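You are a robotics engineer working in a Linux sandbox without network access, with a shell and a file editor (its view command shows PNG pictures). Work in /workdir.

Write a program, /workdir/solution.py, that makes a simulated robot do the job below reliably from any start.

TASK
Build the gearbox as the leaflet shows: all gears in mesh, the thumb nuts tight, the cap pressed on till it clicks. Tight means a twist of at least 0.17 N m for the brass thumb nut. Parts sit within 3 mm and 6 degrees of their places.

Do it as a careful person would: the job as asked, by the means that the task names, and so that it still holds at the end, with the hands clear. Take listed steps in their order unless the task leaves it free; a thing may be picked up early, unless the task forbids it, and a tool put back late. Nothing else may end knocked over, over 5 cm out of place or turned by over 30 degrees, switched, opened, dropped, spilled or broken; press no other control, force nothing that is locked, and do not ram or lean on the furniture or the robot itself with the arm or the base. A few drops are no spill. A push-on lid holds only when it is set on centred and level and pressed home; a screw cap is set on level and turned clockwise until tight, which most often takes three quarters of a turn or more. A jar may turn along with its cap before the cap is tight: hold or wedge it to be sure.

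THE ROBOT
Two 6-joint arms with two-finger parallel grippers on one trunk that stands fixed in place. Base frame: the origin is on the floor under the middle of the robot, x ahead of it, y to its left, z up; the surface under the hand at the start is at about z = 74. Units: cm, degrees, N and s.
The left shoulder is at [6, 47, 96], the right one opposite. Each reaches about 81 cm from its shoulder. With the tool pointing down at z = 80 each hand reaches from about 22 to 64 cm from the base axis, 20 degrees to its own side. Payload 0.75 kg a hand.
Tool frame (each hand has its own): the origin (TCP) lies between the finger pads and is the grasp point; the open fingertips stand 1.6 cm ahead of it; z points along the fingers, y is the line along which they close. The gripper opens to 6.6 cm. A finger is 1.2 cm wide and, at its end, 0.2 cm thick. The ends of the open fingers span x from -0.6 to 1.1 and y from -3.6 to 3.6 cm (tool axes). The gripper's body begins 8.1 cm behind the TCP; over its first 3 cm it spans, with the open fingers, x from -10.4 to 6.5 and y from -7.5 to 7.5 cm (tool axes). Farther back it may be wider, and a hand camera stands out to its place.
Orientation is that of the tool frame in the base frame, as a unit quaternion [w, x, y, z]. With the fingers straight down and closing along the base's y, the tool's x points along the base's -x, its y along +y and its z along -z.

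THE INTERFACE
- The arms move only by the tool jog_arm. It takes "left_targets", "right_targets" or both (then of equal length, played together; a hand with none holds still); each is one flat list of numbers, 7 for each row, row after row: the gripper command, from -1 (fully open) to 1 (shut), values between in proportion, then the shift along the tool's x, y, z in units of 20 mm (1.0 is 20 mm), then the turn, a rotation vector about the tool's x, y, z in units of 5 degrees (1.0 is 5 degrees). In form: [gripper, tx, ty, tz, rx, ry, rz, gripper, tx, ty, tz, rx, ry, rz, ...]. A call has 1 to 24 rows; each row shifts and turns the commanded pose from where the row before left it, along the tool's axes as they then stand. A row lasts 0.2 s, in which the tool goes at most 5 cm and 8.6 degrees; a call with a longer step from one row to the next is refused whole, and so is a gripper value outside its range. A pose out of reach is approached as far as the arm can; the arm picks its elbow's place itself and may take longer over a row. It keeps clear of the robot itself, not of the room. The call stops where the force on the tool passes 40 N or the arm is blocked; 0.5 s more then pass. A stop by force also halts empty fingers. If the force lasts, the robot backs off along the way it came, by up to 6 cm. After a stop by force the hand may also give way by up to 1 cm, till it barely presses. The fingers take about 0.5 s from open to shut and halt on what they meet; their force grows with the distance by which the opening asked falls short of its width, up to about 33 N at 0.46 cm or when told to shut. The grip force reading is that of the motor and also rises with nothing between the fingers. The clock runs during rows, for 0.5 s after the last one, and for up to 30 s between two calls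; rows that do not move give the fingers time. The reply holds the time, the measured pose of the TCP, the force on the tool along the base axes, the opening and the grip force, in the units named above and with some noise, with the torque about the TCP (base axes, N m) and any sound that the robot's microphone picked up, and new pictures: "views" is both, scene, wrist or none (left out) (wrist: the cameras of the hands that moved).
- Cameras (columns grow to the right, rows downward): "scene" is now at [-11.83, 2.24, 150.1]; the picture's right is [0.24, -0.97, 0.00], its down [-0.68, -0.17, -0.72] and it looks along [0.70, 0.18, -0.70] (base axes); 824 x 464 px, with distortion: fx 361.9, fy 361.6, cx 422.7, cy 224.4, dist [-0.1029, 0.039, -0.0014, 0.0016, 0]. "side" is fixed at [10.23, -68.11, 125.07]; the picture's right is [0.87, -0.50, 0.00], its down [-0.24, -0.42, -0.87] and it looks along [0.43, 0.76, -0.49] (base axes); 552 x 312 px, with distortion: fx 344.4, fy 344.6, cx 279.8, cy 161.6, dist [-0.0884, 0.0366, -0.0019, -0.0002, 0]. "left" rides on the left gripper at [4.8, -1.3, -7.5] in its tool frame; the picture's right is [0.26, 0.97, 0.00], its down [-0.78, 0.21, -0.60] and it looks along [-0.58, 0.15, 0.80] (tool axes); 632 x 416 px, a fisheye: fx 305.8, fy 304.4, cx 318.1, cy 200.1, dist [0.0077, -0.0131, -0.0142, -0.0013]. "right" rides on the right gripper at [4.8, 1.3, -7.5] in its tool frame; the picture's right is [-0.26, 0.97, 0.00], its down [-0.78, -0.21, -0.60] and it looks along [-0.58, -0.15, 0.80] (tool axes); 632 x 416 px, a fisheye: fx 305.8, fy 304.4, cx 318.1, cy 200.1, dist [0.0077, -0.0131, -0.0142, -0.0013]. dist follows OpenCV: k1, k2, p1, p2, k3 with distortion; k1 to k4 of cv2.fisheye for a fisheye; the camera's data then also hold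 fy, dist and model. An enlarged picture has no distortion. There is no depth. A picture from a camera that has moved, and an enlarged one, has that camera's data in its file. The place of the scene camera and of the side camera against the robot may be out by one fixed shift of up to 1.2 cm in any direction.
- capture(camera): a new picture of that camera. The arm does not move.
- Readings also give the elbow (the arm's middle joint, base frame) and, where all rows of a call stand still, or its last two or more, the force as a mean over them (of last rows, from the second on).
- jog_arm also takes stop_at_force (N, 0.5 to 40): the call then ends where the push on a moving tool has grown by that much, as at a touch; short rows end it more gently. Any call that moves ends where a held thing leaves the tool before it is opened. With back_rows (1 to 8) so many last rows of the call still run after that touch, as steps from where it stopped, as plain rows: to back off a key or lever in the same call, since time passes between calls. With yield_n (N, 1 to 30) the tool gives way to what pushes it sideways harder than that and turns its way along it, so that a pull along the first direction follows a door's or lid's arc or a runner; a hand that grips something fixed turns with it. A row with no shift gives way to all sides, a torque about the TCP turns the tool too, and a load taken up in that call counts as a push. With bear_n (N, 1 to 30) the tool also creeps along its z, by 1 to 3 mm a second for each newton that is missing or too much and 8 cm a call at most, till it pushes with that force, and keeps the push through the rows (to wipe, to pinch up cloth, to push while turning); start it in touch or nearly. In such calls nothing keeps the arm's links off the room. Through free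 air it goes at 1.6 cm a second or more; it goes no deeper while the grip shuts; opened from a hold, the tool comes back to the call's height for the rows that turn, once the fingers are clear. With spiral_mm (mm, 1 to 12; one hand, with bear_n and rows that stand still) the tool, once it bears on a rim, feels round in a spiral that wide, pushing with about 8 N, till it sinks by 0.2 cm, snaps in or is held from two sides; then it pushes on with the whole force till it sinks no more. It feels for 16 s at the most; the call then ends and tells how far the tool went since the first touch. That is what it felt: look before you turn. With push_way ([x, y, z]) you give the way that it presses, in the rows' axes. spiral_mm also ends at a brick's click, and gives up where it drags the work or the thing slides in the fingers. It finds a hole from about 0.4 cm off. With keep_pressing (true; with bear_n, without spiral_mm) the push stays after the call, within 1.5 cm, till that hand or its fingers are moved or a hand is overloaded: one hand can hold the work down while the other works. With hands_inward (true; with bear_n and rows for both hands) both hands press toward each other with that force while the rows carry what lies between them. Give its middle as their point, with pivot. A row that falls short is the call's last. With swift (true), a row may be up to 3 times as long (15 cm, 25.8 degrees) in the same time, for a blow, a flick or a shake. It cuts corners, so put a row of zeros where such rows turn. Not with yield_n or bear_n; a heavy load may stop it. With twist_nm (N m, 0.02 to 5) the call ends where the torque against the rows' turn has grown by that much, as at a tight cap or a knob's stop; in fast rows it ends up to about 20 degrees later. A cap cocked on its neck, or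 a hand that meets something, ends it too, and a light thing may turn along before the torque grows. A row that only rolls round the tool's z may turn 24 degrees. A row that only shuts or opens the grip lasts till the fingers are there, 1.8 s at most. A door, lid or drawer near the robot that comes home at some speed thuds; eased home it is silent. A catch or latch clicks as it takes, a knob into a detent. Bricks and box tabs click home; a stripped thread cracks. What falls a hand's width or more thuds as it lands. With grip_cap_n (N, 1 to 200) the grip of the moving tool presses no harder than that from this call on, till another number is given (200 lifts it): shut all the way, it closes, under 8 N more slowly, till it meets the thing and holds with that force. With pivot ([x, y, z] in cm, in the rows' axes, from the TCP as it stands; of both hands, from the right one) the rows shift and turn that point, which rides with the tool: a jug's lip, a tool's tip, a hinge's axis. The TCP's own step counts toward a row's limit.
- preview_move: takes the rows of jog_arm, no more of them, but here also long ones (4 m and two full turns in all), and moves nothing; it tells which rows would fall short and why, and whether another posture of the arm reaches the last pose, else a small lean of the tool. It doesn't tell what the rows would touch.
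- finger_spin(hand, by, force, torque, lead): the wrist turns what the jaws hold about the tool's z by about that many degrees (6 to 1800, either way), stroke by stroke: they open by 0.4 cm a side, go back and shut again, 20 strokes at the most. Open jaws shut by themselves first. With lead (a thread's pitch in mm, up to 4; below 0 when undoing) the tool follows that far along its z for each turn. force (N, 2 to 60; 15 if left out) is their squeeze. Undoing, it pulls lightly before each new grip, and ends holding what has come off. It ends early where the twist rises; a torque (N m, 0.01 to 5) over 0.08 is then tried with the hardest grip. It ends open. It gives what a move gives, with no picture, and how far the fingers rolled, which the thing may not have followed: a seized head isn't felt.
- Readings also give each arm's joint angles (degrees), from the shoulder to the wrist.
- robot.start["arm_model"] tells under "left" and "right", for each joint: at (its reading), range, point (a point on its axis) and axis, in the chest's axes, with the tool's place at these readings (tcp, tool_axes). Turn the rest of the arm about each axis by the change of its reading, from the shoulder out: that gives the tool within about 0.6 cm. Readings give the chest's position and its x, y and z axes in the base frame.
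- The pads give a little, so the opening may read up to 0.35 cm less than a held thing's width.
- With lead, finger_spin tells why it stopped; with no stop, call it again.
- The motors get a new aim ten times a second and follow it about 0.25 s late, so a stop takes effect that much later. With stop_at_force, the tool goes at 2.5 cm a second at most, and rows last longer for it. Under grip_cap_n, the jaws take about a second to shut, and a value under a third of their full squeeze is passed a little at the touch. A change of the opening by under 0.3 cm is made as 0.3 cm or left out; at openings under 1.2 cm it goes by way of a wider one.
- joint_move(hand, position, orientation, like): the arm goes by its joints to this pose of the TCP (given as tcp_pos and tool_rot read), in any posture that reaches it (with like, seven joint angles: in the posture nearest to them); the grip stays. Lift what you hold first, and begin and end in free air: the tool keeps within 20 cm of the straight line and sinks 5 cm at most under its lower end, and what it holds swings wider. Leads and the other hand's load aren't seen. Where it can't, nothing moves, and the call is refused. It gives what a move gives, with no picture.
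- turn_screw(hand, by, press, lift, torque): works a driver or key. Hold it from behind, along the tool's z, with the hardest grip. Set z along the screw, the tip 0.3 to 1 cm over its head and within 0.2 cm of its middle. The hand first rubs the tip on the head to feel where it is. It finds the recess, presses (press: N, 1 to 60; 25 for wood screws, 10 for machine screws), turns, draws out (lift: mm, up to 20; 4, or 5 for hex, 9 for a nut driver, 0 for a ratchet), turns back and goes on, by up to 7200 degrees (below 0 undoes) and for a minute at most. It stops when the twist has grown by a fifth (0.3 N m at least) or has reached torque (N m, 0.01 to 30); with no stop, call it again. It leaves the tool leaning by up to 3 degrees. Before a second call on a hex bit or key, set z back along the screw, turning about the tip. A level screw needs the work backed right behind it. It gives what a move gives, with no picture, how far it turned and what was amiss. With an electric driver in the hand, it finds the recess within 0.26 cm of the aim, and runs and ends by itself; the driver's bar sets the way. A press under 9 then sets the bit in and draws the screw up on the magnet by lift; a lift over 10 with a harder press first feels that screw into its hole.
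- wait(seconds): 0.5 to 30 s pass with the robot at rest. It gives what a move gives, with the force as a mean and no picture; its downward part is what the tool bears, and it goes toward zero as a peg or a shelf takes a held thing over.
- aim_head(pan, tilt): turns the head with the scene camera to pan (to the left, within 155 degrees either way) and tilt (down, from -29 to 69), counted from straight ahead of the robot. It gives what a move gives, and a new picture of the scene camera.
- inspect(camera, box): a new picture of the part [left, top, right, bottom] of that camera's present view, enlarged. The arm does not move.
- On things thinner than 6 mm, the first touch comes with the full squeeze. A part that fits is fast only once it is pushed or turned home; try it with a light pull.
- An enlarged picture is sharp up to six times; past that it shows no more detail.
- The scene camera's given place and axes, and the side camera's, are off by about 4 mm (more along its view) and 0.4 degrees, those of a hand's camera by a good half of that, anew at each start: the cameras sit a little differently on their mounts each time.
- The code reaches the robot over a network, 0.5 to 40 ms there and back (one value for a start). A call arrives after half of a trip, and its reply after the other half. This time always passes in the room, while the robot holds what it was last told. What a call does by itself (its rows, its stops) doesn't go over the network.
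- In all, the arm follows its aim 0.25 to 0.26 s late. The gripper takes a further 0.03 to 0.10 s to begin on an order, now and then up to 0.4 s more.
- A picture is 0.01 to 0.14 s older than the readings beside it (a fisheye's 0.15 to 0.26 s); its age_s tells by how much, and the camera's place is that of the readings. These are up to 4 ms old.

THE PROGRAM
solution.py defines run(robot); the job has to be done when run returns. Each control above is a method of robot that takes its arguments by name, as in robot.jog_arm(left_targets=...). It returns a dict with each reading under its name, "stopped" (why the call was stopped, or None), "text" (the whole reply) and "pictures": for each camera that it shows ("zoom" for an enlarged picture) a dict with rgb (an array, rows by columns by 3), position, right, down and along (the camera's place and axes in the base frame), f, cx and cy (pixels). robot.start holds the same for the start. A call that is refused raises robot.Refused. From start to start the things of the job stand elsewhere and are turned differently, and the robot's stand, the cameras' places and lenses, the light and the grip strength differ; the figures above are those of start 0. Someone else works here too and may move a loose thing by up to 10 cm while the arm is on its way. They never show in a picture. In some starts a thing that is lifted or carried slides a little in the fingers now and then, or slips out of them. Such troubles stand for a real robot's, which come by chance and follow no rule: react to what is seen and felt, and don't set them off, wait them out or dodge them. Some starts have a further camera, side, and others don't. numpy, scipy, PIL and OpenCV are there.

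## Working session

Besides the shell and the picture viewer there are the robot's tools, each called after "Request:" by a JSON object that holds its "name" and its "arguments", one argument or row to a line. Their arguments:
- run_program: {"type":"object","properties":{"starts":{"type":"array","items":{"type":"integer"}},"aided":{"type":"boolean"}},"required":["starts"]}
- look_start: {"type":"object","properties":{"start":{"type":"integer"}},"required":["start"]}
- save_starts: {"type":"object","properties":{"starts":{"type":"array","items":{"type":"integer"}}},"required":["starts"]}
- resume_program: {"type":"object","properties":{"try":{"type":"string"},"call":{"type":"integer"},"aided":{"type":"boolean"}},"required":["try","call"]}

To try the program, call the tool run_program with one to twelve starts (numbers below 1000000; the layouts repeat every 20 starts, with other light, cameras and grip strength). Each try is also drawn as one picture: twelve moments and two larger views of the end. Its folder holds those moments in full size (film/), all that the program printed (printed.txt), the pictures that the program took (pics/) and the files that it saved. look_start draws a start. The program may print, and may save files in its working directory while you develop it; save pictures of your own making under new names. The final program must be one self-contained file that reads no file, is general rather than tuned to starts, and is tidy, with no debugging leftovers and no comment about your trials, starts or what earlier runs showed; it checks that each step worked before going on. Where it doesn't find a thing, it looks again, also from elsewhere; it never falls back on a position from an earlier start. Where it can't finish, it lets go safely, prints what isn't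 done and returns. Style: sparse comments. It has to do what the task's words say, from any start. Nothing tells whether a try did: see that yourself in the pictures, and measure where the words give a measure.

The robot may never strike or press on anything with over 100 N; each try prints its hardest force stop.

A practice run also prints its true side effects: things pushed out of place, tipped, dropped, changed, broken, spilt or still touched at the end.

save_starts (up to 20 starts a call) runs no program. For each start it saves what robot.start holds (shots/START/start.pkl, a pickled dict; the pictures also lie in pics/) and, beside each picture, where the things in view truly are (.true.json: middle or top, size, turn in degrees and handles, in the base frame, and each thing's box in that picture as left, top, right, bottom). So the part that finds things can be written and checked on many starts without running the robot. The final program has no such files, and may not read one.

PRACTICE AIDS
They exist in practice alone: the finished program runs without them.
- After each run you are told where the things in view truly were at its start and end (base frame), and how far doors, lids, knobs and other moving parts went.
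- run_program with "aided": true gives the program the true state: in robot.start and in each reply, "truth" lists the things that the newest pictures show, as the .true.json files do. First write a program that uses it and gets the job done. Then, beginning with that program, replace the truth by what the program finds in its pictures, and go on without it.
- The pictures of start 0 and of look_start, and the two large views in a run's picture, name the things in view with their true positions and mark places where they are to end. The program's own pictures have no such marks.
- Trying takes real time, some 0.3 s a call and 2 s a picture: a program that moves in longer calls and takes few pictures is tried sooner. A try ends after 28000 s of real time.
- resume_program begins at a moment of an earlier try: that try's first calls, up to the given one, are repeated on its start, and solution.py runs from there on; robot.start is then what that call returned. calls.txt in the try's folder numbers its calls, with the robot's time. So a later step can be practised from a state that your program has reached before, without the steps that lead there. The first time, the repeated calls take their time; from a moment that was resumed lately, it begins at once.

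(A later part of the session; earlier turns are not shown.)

```bash
cd /workdir; cat src/g_bench.py
```

```text
COUNTS = dict(ring=1, cover=1, sun=1, crank=1, planet=3, bearing=4, cap=1, nut=3)
WIDTHS = dict(bearing=2.2, ring=1.43, planet=2.2, sun=1.9, cover=1.58, nut=2.35, crank=2.6, cap=2.0)
PINCH = np.array([0.3, 0, TIP])
TABLE, PEDESTAL = 74.0, 1.2
HEAD_AIMS = ((0, 55), (14, 50), (-14, 50))
LEANS = (0, 7, 14, 20, 25, 30)
PLATFORM = np.array([(x, y, z + 4 * (abs(y) > 38)) for y in np.arange(-60, 60, 1.5)
                     for x, z in ((17.6, 79), (17.6, 81), (17.6, 83.4), (15.6, 83.4), (13, 83.4), (10, 83.4))])
Plan = namedtuple('Plan', 'cost arm hand width target')


def grips(kind):
    """Where the fingertips may take a part, as poses in its frame; they close along y."""
    if kind == 'ring':
        return [pose(5.885 * heading(a) + 0.45 * Z, yaw=a + side) for a in range(5, 360, 10) for side in (90, -90)]
    if kind == 'cover':
        return [pose(2.5 * heading(a) + 1.3 * Z, yaw=a + side) for a in (0, 120, 240) for side in (0, 180)]
    if kind == 'crank':
        return [pose(0.15 * Z, yaw=side + a) for side in (0, 180) for a in (0, 15, -15)]
    height = dict(bearing=0.05, planet=1.35, sun=3.4, nut=0.25, cap=0.25)[kind]
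    return [pose(height * Z, yaw=a) for a in range(0, 360, 15)]


def holds(kind):
    """The grips of a part, each with its width and a surcharge; the crank's knob serves where its hub is hemmed in."""
    knob = [(T, 1.48, 4) for T in turns(pose((5, 0, 1.9)), 0) if kind == 'crank']
    return [(grip, WIDTHS[kind], 0) for grip in grips(kind)] + knob


def depth(shape, grip):
    """How far the fingertips come down beside a part on their last, slanting stretch."""
    near = np.linalg.norm(shape.points[:, :2] - grip[:2, 3], axis=1) < 1.5
    return min(shape.points[near, 2].max() - grip[2, 3], 1.8)


def hand_on(grip, lean):
    return grip @ pose(0.4 * abs(np.sin(np.radians(lean))) * Z, tool_down(0, lean)) @ pose(-PINCH)


def hand_across(point, yaw, lean):
    """The tool's pose for holding a fallen part with the fingertips a little past `point`."""
    return pose(point, tool_down(yaw, lean)) @ pose(0.45 * Z - PINCH)


def tool_yaw(T):
    return bearing_of(T[:3, 1]) - 90


def turns(T, period):
    return [T @ pose(yaw=a) for a in range(0, 360, period or 15)]


def effort(distance):
    """Roughly how awkward it is to work that far from a shoulder."""
    return (np.maximum(distance - 52, 0) / 8) ** 2 + np.maximum(distance - 63, 0) ** 2 / 2


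def cheapest(option):
    return option[0]


def outside(outline, points):
    """How far points lie outside the convex hull of an outline, seen from above."""
    sides = ConvexHull(outline[:, :2]).equations
    return (points[:, :2] @ sides[:, :2].T + sides[:, 2]).max(1)


class Part:
    """A part and its pose: on the table while loose, on the base once fitted."""

    def __init__(self, kind, T):
        self.kind, self.T, self.origin, self.shape = kind, T, T, SHAPES[kind]

    @property
    def place(self):
        return self.T[:3, 3]

    @property
    def middle(self):
        return apply(self.T, self.shape.middle + Z * self.shape.height / 2)

    @property
    def points(self):
        return apply(self.T, self.shape.points[::3])

    @property
    def propped(self):
        return 5 < tilt_of(self.T) < 45


class Bench:
    """What lies where, and how the arms get about, look, take and let go."""

    def __init__(self, robot):
        self.robot = robot
        self.arms = [Arm(robot, 'left'), Arm(robot, 'right')]
        self.arms[0].partner, self.arms[1].partner = self.arms[::-1]
        self.loose, self.fitted, self.shunned, self.dropped = [], [], [], set()
        self.clutter = self.strip = np.zeros((0, 3))
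        self.rig = self.busy = self.top = self.load = self.pending = self.seat = self.head_error = self.errand = None

    @property
    def table(self):
        return self.rig.base[2, 3]

    @property
    def assembly(self):
        return alone('base') + [(part.shape, part.T) for part in self.fitted]

    @property
    def landmarks(self):
        """The assembly, with only those edges that keep their places on the base."""
        return alone('base') + [(LANDMARKS[part.kind], part.T) for part in self.fitted]

    def of_kind(self, kind):
        return [part for part in self.fitted if part.kind == kind]

    def on_table(self, kind):
        return [part for part in self.loose if part.kind == kind]

    def tilts(self, kind):
        """The ways, other than upright, in which parts of a kind may lie by now."""
        return TOPPLES[kind].tilts if kind in self.dropped and kind in TOPPLES else ()

    def assembly_points(self):
        return np.vstack([apply(self.rig.base @ T, shape.points[::2]) for shape, T in self.assembly])

    def surroundings(self, skip=None):
        return np.vstack([PLATFORM, self.clutter] + [part.points for part in self.loose if part is not skip])

    def obstacles(self, skip=None):
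        pending = [apply(self.rig.base, self.pending.points)] if self.pending and not skip else []
        return np.vstack([self.assembly_points(), self.surroundings(skip)] + pending)

    def rest_pose(self, arm):
        return pose((20, np.sign(arm.chain.shoulder[1]) * 40, 105), tool_down(0))

    def use(self, arm):
        """Clears the other arm out of the way."""
        if self.busy not in (None, arm):
            self.travel(self.busy, self.rest_pose(self.busy))
        self.busy = arm

    def start(self):
        """Finds the base, learns the errors of both arms on it and surveys the table."""
        for arm in self.arms:
            arm.jump(self.rest_pose(arm))
        self.busy = None
        for aim in HEAD_AIMS:
            view = panorama(self.robot, *aim)
            found = Chart(view, TABLE).find('base', 1)
            if found:
                break
        else:
            raise Setback('the base is not to be seen')
        self.rig = Rig(self.arms, found[0])
        for arm in self.arms:
            self.calibrate(arm)
        self.use(None)
        view = panorama(self.robot, *aim)
        self.head_error = self.rig.base @ inv(self.find_base(view).T)
        self.survey(view)

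    def calibrate(self, arm):
        self.use(arm)
        arm.grip, middle, seen = -0.3, self.rig.base[:3, 3] + Z, 0
        azimuth = arm.azimuth(middle)
        for turn, lean in [(0, 25), (35, 24), (-35, 24), (0, 6)] * 2:
            poses = [pose(middle - back * heading(azimuth + 0.6 * turn) + 14 * Z, tool_down(azimuth + turn, lean))
                     for back in range(7, 30)]
            arm.move(min(poses, key=lambda T: arm.stretch(T) > 56))
            seen += self.rig.see_base(arm, arm.look(middle, 11), self.assembly) is not None
            if seen == 4:
                break
        else:
            raise Setback('the hand camera does not find the base')
        arm.open(2.4)
        self.rig.see_fingers(arm, arm.look(apply(arm.tool, (0.3, 0, 0.5)), 3.2))
        log('calibrated', arm.side, seen, round(self.rig.fit.support, 2), arm.error, self.rig.state[30:])  #dbg

    def find_base(self, view):
        """Fits the base, with what is on it, to a picture of the head camera."""
        base, sigma = self.rig.base, [1, 1, 1 if self.head_error is None else 0.1, 0.3, 0.3, 5]

        def around(T, turn, reach):
            guesses = [T @ pose(yaw=a) for a in range(-turn, turn + 1, 3)]
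            return view.crop(T[:3, 3], 12 + reach).locate(self.assembly, guesses, reach, sigma, level=True, keep=6)

        near, far = around(base, 3, 2.5), around(base, 60, 12)
        if max(near.support, far.support) < 0.45:
            far = best_of(around(pose((x, y, 0)) @ base, 90, 8) for x in (-13, 0, 13) for y in (-26, -13, 0, 13, 26))
        if far.support > near.support + 0.05:
            far = best_of([far, around(far.T, 180, 2.5)])
        log(' find_base', near.support, far.support, difference(near.T, base), difference(far.T, base))  #dbg
        return far if far.support > near.support + 0.05 else near

    def survey(self, view=None, aim=HEAD_AIMS[0], sought=None):
        """Finds the base and all that lies loose on the table, looking harder for the kind that is `sought`."""
        if view is None:
            self.use(None)
            view = panorama(self.robot, *aim)
        view.T = self.head_error @ view.T
        fit = self.find_base(view)
        moved = difference(fit.T, self.rig.base)
        if fit.support > 0.3 and (norm(moved[:2]) > 0.7 or abs(moved[5]) > 2):
            self.rig.state[30:] += moved[[0, 1, 2, 5]] * (1, 1, 0, 1)
            self.rig.loosen(0.5, 2)
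        chart, self.loose = Chart(view, self.table), []
        taken = [(self.rig.base[:3, 3], 7.5)]
        for kind, count in COUNTS.items():
            count -= len(self.of_kind(kind))
            for T in chart.find(kind, count, PEDESTAL * (kind == 'bearing'), taken, self.tilts(kind)) if count else []:
                self.loose.append(Part(kind, T))
                taken.append((T[:3, 3], min(SHAPES[kind].radius, 2) + 0.5))
        if sought and not self.on_table(sought):
            taken[1:] = [(part.place, 1.0) for part in self.loose]
            fit = chart.seek(sought, taken, chart.raster([chart.cells[self.top]], 5))
            self.loose += [Part(sought, settled(fit.T))] if fit.support > 0.6 else []
        known = [self.assembly_points()] + [part.points for part in self.loose]
        stand = [np.r_[p, self.table] for part in self.loose if part.kind == 'bearing' for p in circle(2.3, part.place, 8)]
        if len(stand) > len(self.strip):
            self.strip = np.array(stand)
        if self.top is None:
            self.top = chart.raster([np.vstack(known)], 0)
        area = chart.raster([np.vstack([chart.cells[self.top] + (0, y) for y in (0, 22)])], 1)
        self.clutter = chart.clutter(known + [self.strip], area)
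        self.chart = chart
        log('survey', [(p.kind, p.place[:2].round(1).tolist()) for p in self.loose])  #dbg

    def clearance(self, T, solids, points):
        near = points[np.abs(points[:, :2] - T[:2, 3]).max(1) < 20]
        P = apply(inv(T), near[near[:, 2] > min(apply(T, s.corners)[:, 2].min() for s in solids) - 0.05])
        return min(solid.distance(P).min() for solid in solids) if len(P) else 9.0

    def strain(self, arm, T, gap, points):
        """How awkward a pose of the tool is: far out, twisted, close to things or like one that has just failed."""
        stretch = arm.stretch(T)
        if stretch > 59 or abs(wrap(tool_yaw(T) - arm.azimuth(T[:3, 3]))) > 140:
            return np.inf
        swivel, bend, roll = arm.chain.wrist(T)
        if swivel > 75 or bend < 13 or roll > 150:
            return np.inf
        room = self.clearance(T, hand_solids(round(gap, 1)), points)
        posture = max(stretch - 53, 0) ** 2 / 8 + (max(25 - bend, 0) / 8) ** 2 + (swivel / 90) ** 2 + 0.3 * (roll / 90) ** 2
        failed = sum(max(1.6 - norm(rotvec(inv(T) @ S)) / 25, 0) for other, S in self.shunned
                     if other is arm and norm(S[:3, 3] - T[:3, 3]) < 6.5)
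        return posture + failed + 0.3 * max(1.5 - room, 0) + 8 * max(0.45 - room, 0) + 25 * max(0.12 - room, 0)

    def plan(self, part, targets):
        """The least awkward way to take a part and to bring it to one of the target poses."""
        points, known = self.obstacles(part), {}

        def strain(arm, T, gap):
            key = (arm.side, gap, np.rint(T * 50 + 0.123).astype(int).tobytes())
            if key not in known:
                known[key] = self.strain(arm, T, gap, points)
            return known[key]

        best = Plan(np.inf, None, None, None, None)
        for arm, lean, (grip, width, surcharge) in product(self.arms, LEANS, holds(part.kind)):
            hand = hand_on(grip, lean)
            first = surcharge + 0.6 * (lean / 20) ** 2 + strain(arm, part.T @ hand, width + 1.3)
            first += 4 * max(depth(part.shape, grip) * abs(arm.slope(part.place) @ (part.T @ hand)[:3, 1]) - 0.65, 0)
            for target in targets if first < best.cost else []:
                cost = first + strain(arm, target @ hand, width + 0.7)
                if cost < best.cost:
                    best = Plan(cost, arm, hand, width, target)
        return best

    def travel(self, arm, goal):
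        """Up, across and down to `goal`, no higher than needed."""
        start, points, self.errand = arm.tool, self.obstacles(self.load), (arm, goal)
        solids = hand_solids(round(max(arm.gap, 3.3 * (1 - arm.grip)), 1))
        if self.load:
            edges = self.load.shape.points
            solids = solids + [Solid(apply(arm.held, np.vstack([edges, edges * (1, 1, 0)])[::3]))]
        a, b = (wrap(tool_yaw(T) - arm.azimuth(T[:3, 3])) for T in (start, goal))
        swing = b - a + wrap(arm.azimuth(goal[:3, 3]) - arm.azimuth(start[:3, 3]))
        untwisted = pose(goal[:3, 3], rot(-swing * Z) @ goal[:3, :3])
        way = []
        for share in np.linspace(0, 1, 4 * int(max(norm(goal[:3, 3] - start[:3, 3]) / 3.4, abs(swing) / 7.2)) + 5):
            T = between(start, untwisted, share)
            way.append(pose(T[:3, 3], rot(share * swing * Z) @ T[:3, :3]))
        for level in min(start[2, 3], goal[2, 3]) + np.arange(0, 30, 1.0):
            raised = [pose(max(level - T[2, 3], 0) * Z) @ T for T in way]
            if all(self.clearance(pose(-1.4 * Z) @ T, solids, points) > 0.9 for T in raised[::-1]):
                break
        log(' travel', arm.side, goal[:3, 3], 'level', round(level, 1))  #dbg
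        arm.move(raised[0], *raised[::4], goal)

    def see_base(self, arm, others=()):
        self.rig.loosen(0.3, 1.5)
        view = arm.look(self.rig.base[:3, 3] + 2.5 * Z, 7.5)
        before = self.rig.base  #dbg
        support = self.rig.see_base(arm, view, self.landmarks, others)
        log(' base', support, difference(self.rig.base, before)[[0, 1, 5]])  #dbg
        snap('base', view, self.landmarks, self.rig.base, others)  #dbg
        if support is None:
            raise Setback('the base is not where it was')
        return view

    def spot(self, arm, part):
        """Measures a loose part with the hand camera."""
        shape, period = part.shape, PERIODS[part.kind]
        view = arm.look(apply(part.T, shape.middle + Z * shape.height / 2), max(shape.radius, shape.height / 2) + 1.6)
        guesses = [part.T @ pose(yaw=a) for a in (np.arange(-12, 13, 2) if period else [0])]
        if part.kind == 'bearing':
            head = self.chart.view
            guesses = [pose(head.on_level(head.project(part.place), self.table + foot)) for foot in (0, PEDESTAL)]
        sigma = [0.5, 0.5, 0.15, 0.3, 0.3, 4 if period else 0.01]
        if part.propped:
            swings = [pose(part.place, rot(swing)) @ pose(-part.place) for swing in product(*[range(-12, 13, 4)] * 2, [0])]
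            guesses, sigma[2:5] = [swing @ T for swing in swings for T in guesses[::2]], (0.4, 4, 4)
        fit = view.locate(alone(part.kind), guesses, 1.5, sigma, level=True, keep=12 if part.propped else 4)
        log(' spot', part.kind, round(fit.support, 2), difference(fit.T, part.T))  #dbg
        snap('spot', view, alone(part.kind), fit.T)  #dbg
        if fit.support < 0.4:
            raise Setback(f'the {part.kind} is not where it was')
        part.T = settled(fit.T)

    def take(self, arm, goal, width, height=1.1):
        """Brings the tool down to `goal` and closes the fingers on something that wide."""
        for _ in range(2):
            arm.line_up(goal, PINCH, 0.09, height)
            if -0.3 < arm.dip(goal, PINCH, 0.2, -0.05) < 0.4:
                break
        if arm.over(goal, PINCH) > 0.4:
            raise Setback('the fingers do not get down')
        arm.shut()
        log(' gap', arm.gap, (apply(arm.tool, PINCH) - apply(goal, PINCH)) * 10)  #dbg
        if not -0.5 < arm.gap - width < 0.35:
            raise Setback('the fingers missed')

    def pick(self, part, plan):
        arm, width = plan.arm, plan.width
        log('PICK', part.kind, part.place, 'cost', plan.cost, arm.side, 'lean', tilt_of(-plan.hand), 'stretch', arm.stretch(part.T @ plan.hand), arm.stretch(plan.target @ plan.hand))  #dbg
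        self.use(arm)
        roomy = self.clearance(part.T @ plan.hand, hand_solids(round(width + 2.2, 1)), self.obstacles(part)) > 0.6
        arm.grip = 1 - (width + (2.2 if roomy else 1.3)) / 3.3
        self.travel(arm, pose(4.5 * Z) @ part.T @ plan.hand)
        self.spot(arm, part)
        self.take(arm, part.T @ plan.hand, width, np.clip(part.shape.layers[0].z1 + 0.5, 1.2, 1.9))
        self.grasped(plan, part)
        arm.move(pose(2.5 * Z) @ arm.tool, pace=1.5)

    def grasped(self, plan, part):
        plan.arm.held = inv(plan.arm.tool) @ part.T
        plan.arm.held[1, 3] = inv(plan.hand)[1, 3]
        self.load = part

    def in_hand(self, arm):
        """Measures how the load sits in the fingers."""
        kind, shape = self.load.kind, self.load.shape
        middle = apply(arm.tool @ arm.held, shape.middle + Z * shape.height / 2)
        view = arm.look(middle, max(shape.radius, shape.height / 2) + 0.8)
        swings = [(0, a, 0) for a in (-8, -4, 0, 4, 8)] + [(a, 0, 0) for a in (-6, -3, 3, 6)]
        guesses = [arm.tool @ pose(PINCH, rot(swing)) @ pose(-PINCH) @ arm.held for swing in swings]
        guesses += [arm.tool @ arm.held @ pose(yaw=a) for a in (-12, -8, -4, 4, 8, 12) if PERIODS[kind]]
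        sigma = [0.2, 0.2, 0.15, 3, 3, 4 if PERIODS[kind] else 0.01]
        fit = view.locate(alone(kind), guesses, 0.6, sigma, keep=5)
        if fit.support < 0.47:
            swings = self.rig.random.normal(size=(300, 3)) * (4, 14, 6)
            guesses = [arm.tool @ pose(PINCH, rot(swing)) @ pose(-PINCH) @ arm.held for swing in swings]
            other = view.locate(alone(kind), guesses, 1.2, np.multiply(sigma, 2), keep=15)
            fit = other if other.support > fit.support + 0.04 else fit
        log(' hand', kind, round(fit.support, 2), arm.gap, difference(inv(arm.tool) @ fit.T, arm.held))  #dbg
        snap('hand', view, alone(kind), fit.T)  #dbg
        if fit.support < 0.35:
            raise Setback(f'the {kind} has slipped')
        turn = yaw_of(inv(arm.tool @ arm.held) @ fit.T)
        arm.held = inv(arm.tool) @ fit.T @ pose(yaw=wrap(turn, PERIODS[kind] or 1) - turn)

    def release(self, arm):
        self.load = None
        arm.relax()
        arm.open(arm.gap + 1.0)
        arm.rise(4.5)

    def put_down(self, arm, T, leeway=np.inf):
        """Sets the load down at T, unless it meets something more than `leeway` above the table."""
        part = self.load
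        self.travel(arm, pose(2 * Z) @ T @ inv(arm.held))
        with suppress(Setback):
            self.in_hand(arm)
        if tilt_of(arm.tool @ arm.held) > 6:
            arm.move(pose(2 * Z) @ T @ inv(arm.held), pace=1.5)
        short = arm.lower(pose(-0.1 * Z) @ T @ inv(arm.held), arm.held[:3, 3], 6, 0.6, np.inf)
        log(' put down', part.kind, short)  #dbg
        if short > leeway:
            self.clutter = np.vstack([self.clutter, Part(part.kind, T).points])
            raise Setback(f'something lies where the {part.kind} was to go')
        rest = arm.tool @ arm.held
        part.T = pose(np.r_[rest[:2, 3], self.table], yaw=yaw_of(rest))
        self.release(arm)

    def free_spots(self, part, goal, keep_off=(), count=5):
        """Bare places from which a part is easily brought to `goal`, the best first, as a cost and the poses that fit."""
        chart, shape, cells = self.chart, part.shape, self.chart.cells.reshape(-1, 2)
        room = cKDTree(np.vstack([self.obstacles(part), self.strip])[:, :2]).query(cells, distance_upper_bound=5)[0]
        room = np.min([room] + [outside(outline, cells) for outline in keep_off], 0).reshape(chart.SIZE)
        usable = cv2.erode(np.uint8(chart.bare), np.ones((5, 5), np.uint8))
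        usable &= cv2.dilate(np.uint8(self.top), np.ones((25, 25), np.uint8))
        room = np.where(usable, room, 0)
        spots = chart.cells[::4, ::4][room[::4, ::4] > 1.2]
        ways = [pose(yaw=yaw_of(part.T) + a) @ pose(-shape.middle) for a in range(0, 360, 15)]
        outline = shape.points[ConvexHull(shape.points[:, :2]).vertices] - shape.middle
        area = np.vstack([outline * k for k in (0.35, 0.7, 1)]) + shape.middle
        rooms = np.array([chart.at(room, spots[:, None] + apply(T, area)[:, :2]).min(1) for T in ways])
        there = np.min([effort(np.maximum(arm.distance(spots), arm.distance(part.place))) for arm in self.arms], 0)
        onward = np.min([effort(np.maximum(arm.distance(spots), arm.distance(goal))) for arm in self.arms], 0)
        cost = there + onward + np.maximum(4.5 - rooms.max(0), 0) ** 2 / 5 + np.maximum(28 - spots[:, 0], 0) / 4
        cost += np.linalg.norm(spots - part.place[:2], axis=1) / 40 + 1.0 * ~chart.at(self.top, spots)
        best, chosen = [], []
        for k in np.argsort(cost):
            if rooms[:, k].max() > 1.0 and len(best) < count and all(norm(spots[k] - other) > 3 for other in chosen):
                least, spot = max(1.0, min(rooms[:, k].max() - 1, 2.5)), pose(np.r_[spots[k], self.table])
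                best.append((cost[k], [spot @ T for T, r in zip(ways, rooms[:, k]) if r > least]))
                chosen.append(spots[k])
        return best

    def relay(self, part, goal, keep_off=()):
        """Sets a part down where it is out of the way and in easy reach."""
        options = [(cost, self.plan(part, targets)) for cost, targets in self.free_spots(part, goal, keep_off)]
        cost, plan = min([(cost + plan.cost, plan) for cost, plan in options], key=cheapest, default=(np.inf, None))
        if cost > 30:
            return False
        log('RELAY', part.kind, plan.target[:2, 3], cost)  #dbg
        self.pick(part, plan)
        self.put_down(plan.arm, plan.target, 0.7)
        return True

    def park(self, arm):
        """Sets the load down on the nearest bare place."""
        part, points = self.load, self.obstacles(self.load)
        origin, part.T = pose(np.r_[part.origin[:2, 3], self.table], yaw=yaw_of(part.origin)), arm.tool @ arm.held
        spots = self.free_spots(part, self.rig.base[:3, 3])
        spots.append((20 * (part.kind == 'bearing') + 2, turns(origin, PERIODS[part.kind])))
        cost, T = min([(cost + self.strain(arm, T @ inv(arm.held), arm.gap + 1, points), T)
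                       for cost, targets in spots for T in targets], key=cheapest)
        if cost == np.inf:
            raise Setback(f'there is no place for the {part.kind}')
        self.put_down(arm, T)
        self.pending = None

    def see_fallen(self, arm, part, tilts, reach):
        """Measures how a part lies and gives its tilt."""
        middle = np.r_[part.middle[:2], self.table]
        view = arm.look(middle + Z, 5.5)
        tilt, fit = view.locate_fallen(part.kind, middle, reach, tilts)
        log(' fallen', part.kind, view.fits, fit.T[:3, 3], tilt_of(fit.T))  #dbg
        truth_near(part.kind, middle); snap('fallen_' + part.kind, view, [(FALLEN[part.kind], np.eye(4))], fit.T)  #dbg
        if fit.support < 0.33:
            raise Setback(f'the {part.kind} is not where it was')
        part.T = fit.T
        return tilt

    def look_over(self, part):
        """Brings a hand over a part that may have toppled and gives its tilt."""
        over, points = np.r_[part.middle[:2], self.table + 8.5], self.obstacles()
        options = []
        for arm, turn, lean in product(self.arms, (0, 40, -40), LEANS + (40,)):
            T = hand_on(pose(over, yaw=arm.azimuth(over) + turn), lean)
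            options.append((self.strain(arm, T, 5, points) + (lean / 20) ** 2 + (arm is not self.busy), arm, T))
        cost, arm, T = min(options, key=cheapest)
        if cost > 30:
            raise Setback(f'the {part.kind} is out of reach')
        self.use(arm)
        arm.grip = -0.5
        self.travel(arm, T)
        return self.see_fallen(arm, part, (0,) + self.tilts(part.kind), 3)

    def waist(self, kind, T):
        point = apply(T, TOPPLES[kind].waist)
        return np.r_[point[:2], max(point[2], self.table + 0.75)]

    def plan_turn(self, part, tilt):
        """How to take a fallen part with the hand leaning one way and to set it down leaning the other."""
        kind, points, gap = part.kind, self.obstacles(part), TOPPLES[part.kind].width + 1.3
        yaws = [bearing_of(part.T[:3, 2]) + 90 * np.sign(tilt)] if tilt % 180 else range(0, 360, 30)
        targets = [(cost, T) for cost, ways in self.free_spots(part, self.rig.base[:3, 3], count=12) for T in ways[::2]]
        options, waist = [], self.waist(kind, part.T)
        for arm, side in product(self.arms, (90, -90)):
            sense = -np.sign(tilt * side)
            takes = [(self.strain(arm, hand_across(waist, yaw + side, lean), gap, points), yaw + side, lean)
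                     for yaw in yaws for lean in range(-35, 46, 10)]
            for last in (45, 35, 25) if sense > 0 else (-35, -25, -15):
                left = {lean: tilt + np.sign(side) * (last - lean) for _, _, lean in takes}
                first, yaw, lean = min([(c + abs(left[lean]) / 4, y, lean) for c, y, lean in takes], key=cheapest)
                for cost, T in targets if first < np.inf else []:
                    rest = pose(apply(T, part.shape.middle), T[:3, :3]) @ lying(kind, left[lean])
                    there = self.waist(kind, rest), yaw_of(T) + side
                    cost += first + self.strain(arm, hand_across(*there, last), gap, points)
                    if abs(left[lean]) > 40 and cost < np.inf:
                        cost += min(self.strain(arm, hand_across(*there, 5 - 40 * sense), gap, points), 8)
                    options.append((cost, arm, yaw, lean, hand_across(*there, last)))
        return min(options, key=cheapest, default=[np.inf] * 5)

    def turn_over(self, part, tilt):
        cost, arm, yaw, lean, goal = self.plan_turn(part, tilt)
        if cost > 70:
            raise Setback(f'the {part.kind} cannot be set upright')
        log('TURN', part.kind, tilt, 'cost', cost, arm.side, 'yaw', yaw, 'lean', lean, 'to', tilt_of(-goal), goal[:3, 3], arm.chain.wrist(hand_across(self.waist(part.kind, part.T), yaw, lean)), arm.chain.wrist(goal))  #dbg
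        kind, width = part.kind, TOPPLES[part.kind].width
        self.use(arm)
        arm.grip = 1 - (width + 1.8) / 3.3
        self.travel(arm, hand_across(self.waist(kind, part.T) + 4.5 * Z, yaw, lean))
        self.see_fallen(arm, part, [tilt], 1.2)
        self.take(arm, hand_across(self.waist(kind, part.T), yaw, lean), width, 1.9)
        arm.held, self.load, above = inv(arm.tool) @ part.T, part, self.waist(kind, part.T) + 5 * Z
        try:
            arm.move(hand_across(above, yaw, lean), hand_across(above, yaw, np.clip(lean, 0, 15)), pace=1.5)
            self.travel(arm, pose(2.5 * Z) @ goal)
            arm.lower(pose(-0.1 * Z) @ goal, PINCH, 3, 0.6, np.inf)
        finally:
            part.T = arm.tool @ arm.held
            self.release(arm)

    def set_upright(self, part):
        """Makes sure that a part stands, if one of its kind has been dropped."""
        if part.propped or not self.tilts(part.kind):
            return
        for _ in range(6):
            tilt = self.look_over(part)
            if not tilt:
                part.T = part.origin = pose(part.place, yaw=yaw_of(part.T))
                return
            self.turn_over(part, tilt)
        raise Setback(f'the {part.kind} does not stand')

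    def back_off(self, arm, carrying):
        with suppress(Setback):
            arm.relax()
        if arm is self.busy and not carrying and arm.grip > 0.9:
            with suppress(Setback):
                arm.open(arm.gap + 0.8)
        away = (arm is not self.busy) * 4 * heading(bearing_of(arm.tool[:3, 3] - self.rig.base[:3, 3]))
        for pace in (1.5, 4.5, 4.5) if arm.tool[2, 3] < self.table + 14 else ():
            with suppress(Setback):
                arm.move(pose(max(pace - 0.2, 0) * Z) @ arm.tool, pose(6 * Z + away) @ arm.tool, pace=pace)
                break

    def withdraw(self):
        """Empties both hands and takes them away from the work, wherever they are."""
        for arm in sorted(self.arms, key=lambda arm: arm is self.busy):
            carrying = arm is self.busy and self.load is not None and arm.gap > WIDTHS[self.load.kind] / 2
            if arm is self.busy and self.load and not carrying:
                self.dropped.add(self.load.kind)
                self.load = None
            if self.rig and (carrying or norm(arm.tool[:3, 3] - self.rest_pose(arm)[:3, 3]) > 4):
                self.back_off(arm, carrying)
                if carrying:
                    self.park(arm)
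                with suppress(Setback):
                    self.travel(arm, self.rest_pose(arm))
            arm.jump(self.rest_pose(arm))
        self.busy = None
```

```bash
cd /workdir; ls runs | tail -30; ls runs/061_start233; cat runs/061_start233/printed.txt; wc -l runs/061_start233/calls.txt; cat body.py; cat dbg.py; cat mk0.sh mkfinal.sh
```

```text
056_start101
056_start103
056_start108
056_start114
057_start212
057_start213
057_start214
057_start215
057_start216
057_start217
057_start218
057_start219
057_start220
057_start221
057_start222
057_start223
059_start221
060_start221
061_start224
061_start225
061_start226
061_start227
061_start228
061_start229
061_start230
061_start231
061_start232
061_start233
061_start234
061_start235
calls.txt
film.png
printed.txt
solution.py
setback: the bearing is not on its seat
setback: the fingers missed
setback: the fingers missed
setback: the fingers missed
setback: the fingers missed
setback: the fingers missed
setback: the fingers missed
setback: the fingers missed
setback: the fingers missed
setback: the fingers missed
not done (it failed again and again): bearing, ring, planet, planet, planet, sun, cover, nut, nut, nut, crank, cap
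672 runs/061_start233/calls.txt
def run(robot):
    st0=pickle.load(open('/workdir/shots/221/start.pkl','rb'))
    robot=Spy(robot); st=dict(robot.start); st['arm_model']=st0['arm_model']; st['chest position']=st0['chest position']
    st['pictures']={s:robot.capture(camera=s)['pictures'][s] for s in ('left','right')}; robot.start=st
    job=Job(robot); job.attempt(job.start)
    def show():
        robot.aim_head(pan=0,tilt=55)
        for t in DBG['truth']:
            if KIND.get(t['name']) in('planet','nut'): log('  TRUE',t['name'],t['centre'],t['yaw'],'tilt',t['tilt'])
    show()
    chart=job.chart; taken=[(job.rig.base[:3,3],7.5)]+[(p.place,3.0 if p.kind=='planet' else 1.0) for p in job.loose]
    fit=chart.seek('planet',taken,chart.raster([chart.cells[job.top]],5)); part=Part('planet',settled(fit.T)); job.loose.append(part)
    job.clutter=chart.clutter([job.assembly_points()]+[p.points for p in job.loose]+[job.strip],chart.raster([chart.cells[job.top]],1))
    log('found',fit.support,part.place,tilt_of(part.T))
    try: log('relay',job.relay(part,job.rig.base[:3,3]))
    except Setback as e: log('SETBACK',e)
    job.withdraw(); job.survey(); show()

import pickle, os, time
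np.set_printoptions(suppress=True,linewidth=200,precision=2)
DBG=dict(n=0,calls=0,t=0,truth=None)
def log(*a):
    with open('log.txt','a') as f: print('%d %.0f'%(DBG['calls'],DBG['t']),*[round(float(x),2) if isinstance(x,(float,np.floating)) else x for x in a],file=f)
def snap(name,v,parts,T,others=()):
    DBG['n']+=1; im=v.rgb[:,:,::-1].copy()
    P,D=v.visible(parts,T,others)
    if len(P):
        uv,n=v.normals(P,D,T); m,st=v.nearest_edges(uv,n,2)
        for (u,w),a,b in zip(uv,m,st): cv2.circle(im,(int(u*16),int(w*16)),16,(0,255,0) if abs(a)<1 and b>.4 else (255,0,255),-1,cv2.LINE_AA,4)
    os.makedirs('s',exist_ok=True); f='s/%04d_%s'%(DBG['calls'],name); cv2.imwrite(f+'.jpg',im)
    pickle.dump((dict(rgb=cv2.imencode('.png',v.rgb)[1],f=v.f,centre=v.centre,T=v.T,masked=np.packbits(v.masked>0)),T),open(f+'.pk','wb'))
class Spy:
    def __init__(s,r): s.r=r; s.start=r.start; s.Refused=r.Refused
    def __getattr__(s,k):
        if k.startswith('__') or k=='r': raise AttributeError(k)
        def call(**kw):
            out=getattr(s.r,k)(**kw); DBG['calls']+=1; DBG['t']=out.get('t',DBG['t'])
            if out.get('truth'): DBG['truth']=out['truth']
            if out.get('stopped'): log('  STOPPED',k,out['stopped'])
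            if 'out of reach' in out.get('text',''): log('  SHORT',[l for l in out['text'].split('\n') if 'out of reach' in l])
            if k in('finger_spin',): log('  TEXT',[l for l in out['text'].split('\n') if not l.startswith(('left_','right_','chest','head','t:','stops so'))])
            else:
                odd=[l for l in out.get('text','').split('\n') if not l.startswith(('left','right','chest','head','t:','stopped','stops so')) and l.strip()]
                if odd and k not in('inspect','aim_head','preview_move'): log('  TEXT',odd)
            return out
        return call
def truth(*names):
    for t in DBG['truth'] or []:
        if any(n in t['name'].split() for n in names) and (33<t['centre'][0]<48 and abs(t['centre'][1])<20 or 'base' in names): log('  TRUE',t['name'],t['centre'],t['yaw'],'tilt',t['tilt'],t['foot_top_z'])
def checkpoint(job,name):
    r=job.robot; job.robot=None; ch=job.__dict__.pop('chart',None)
    for a in job.arms: a.robot=None
    def plain(o): return (type(o).__name__,o.__dict__)
    state=dict(job={k:v for k,v in job.__dict__.items() if k not in('arms','rig','busy','loose','fitted','load','pending','errand','shunned')},
        arms=[{k:v for k,v in a.__dict__.items() if k not in('chain','partner')} for a in job.arms],chains=[a.chain.__dict__ for a in job.arms],
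        rig=(job.rig.state,job.rig.covariance),busy=job.busy and job.arms.index(job.busy),
        loose=[(p.kind,p.T) for p in job.loose],fitted=[(p.kind,p.T) for p in job.fitted],calls=DBG['calls'],
        chart=ch and (ch.view.rgb,ch.view.f,ch.view.centre,ch.view.T,ch.table))
    with suppress(Exception): pickle.dump(state,open('cp_%04d_%s.pkl'%(DBG['calls'],name),'wb'))
    job.robot=r; job.chart=ch
    for a in job.arms: a.robot=r
def restore(cls,robot,f):
    st=pickle.load(open(f,'rb')); job=cls.__new__(cls); job.__dict__.update(st['job']); job.robot=robot; job.arms=[]; job.load=job.pending=job.errand=None; job.shunned=[]; job.__dict__.setdefault('dropped',set())
    for d,c in zip(st['arms'],st['chains']):
        a=Arm.__new__(Arm); a.__dict__.update(d); a.robot=robot; a.chain=Chain.__new__(Chain); a.chain.__dict__.update(c); job.arms.append(a); a.clicks=0; a.chain.hand_of_roll=-1.0
    job.arms[0].partner,job.arms[1].partner=job.arms[::-1]; job.seat=None
    job.rig=Rig(job.arms,np.eye(4)); job.rig.state,job.rig.covariance=st['rig']; job.busy=None if st['busy'] is None else job.arms[st['busy']]
    job.loose=[Part(*p) for p in st['loose']]; job.fitted=[Part(*p) for p in st['fitted']]; DBG['calls']=st['calls']
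    if st['chart']: job.chart=Chart(View(*st['chart'][:4]),st['chart'][4])
    return job
KIND={'gearbox base':'base','skate bearing':'bearing','ring gear':'ring','planet gear':'planet','sun gear':'sun','three-armed cover':'cover','hand crank':'crank','brass thumb nut':'nut','shaft cap':'cap'}
def truth_near(kind,p):
    for t in DBG['truth'] or []:
        if KIND.get(t['name'])==kind and norm(np.array(t['centre'][:2])-p[:2])<6: log('  TRUE',t['name'],t['centre'],t['yaw'],'tilt',t['tilt'])
cat src/*.py dbg.py body.py > solution.py
cat src/*.py | grep -v '#dbg$' > solution.py
python3 -m py_compile solution.py && python3 lint.py
```

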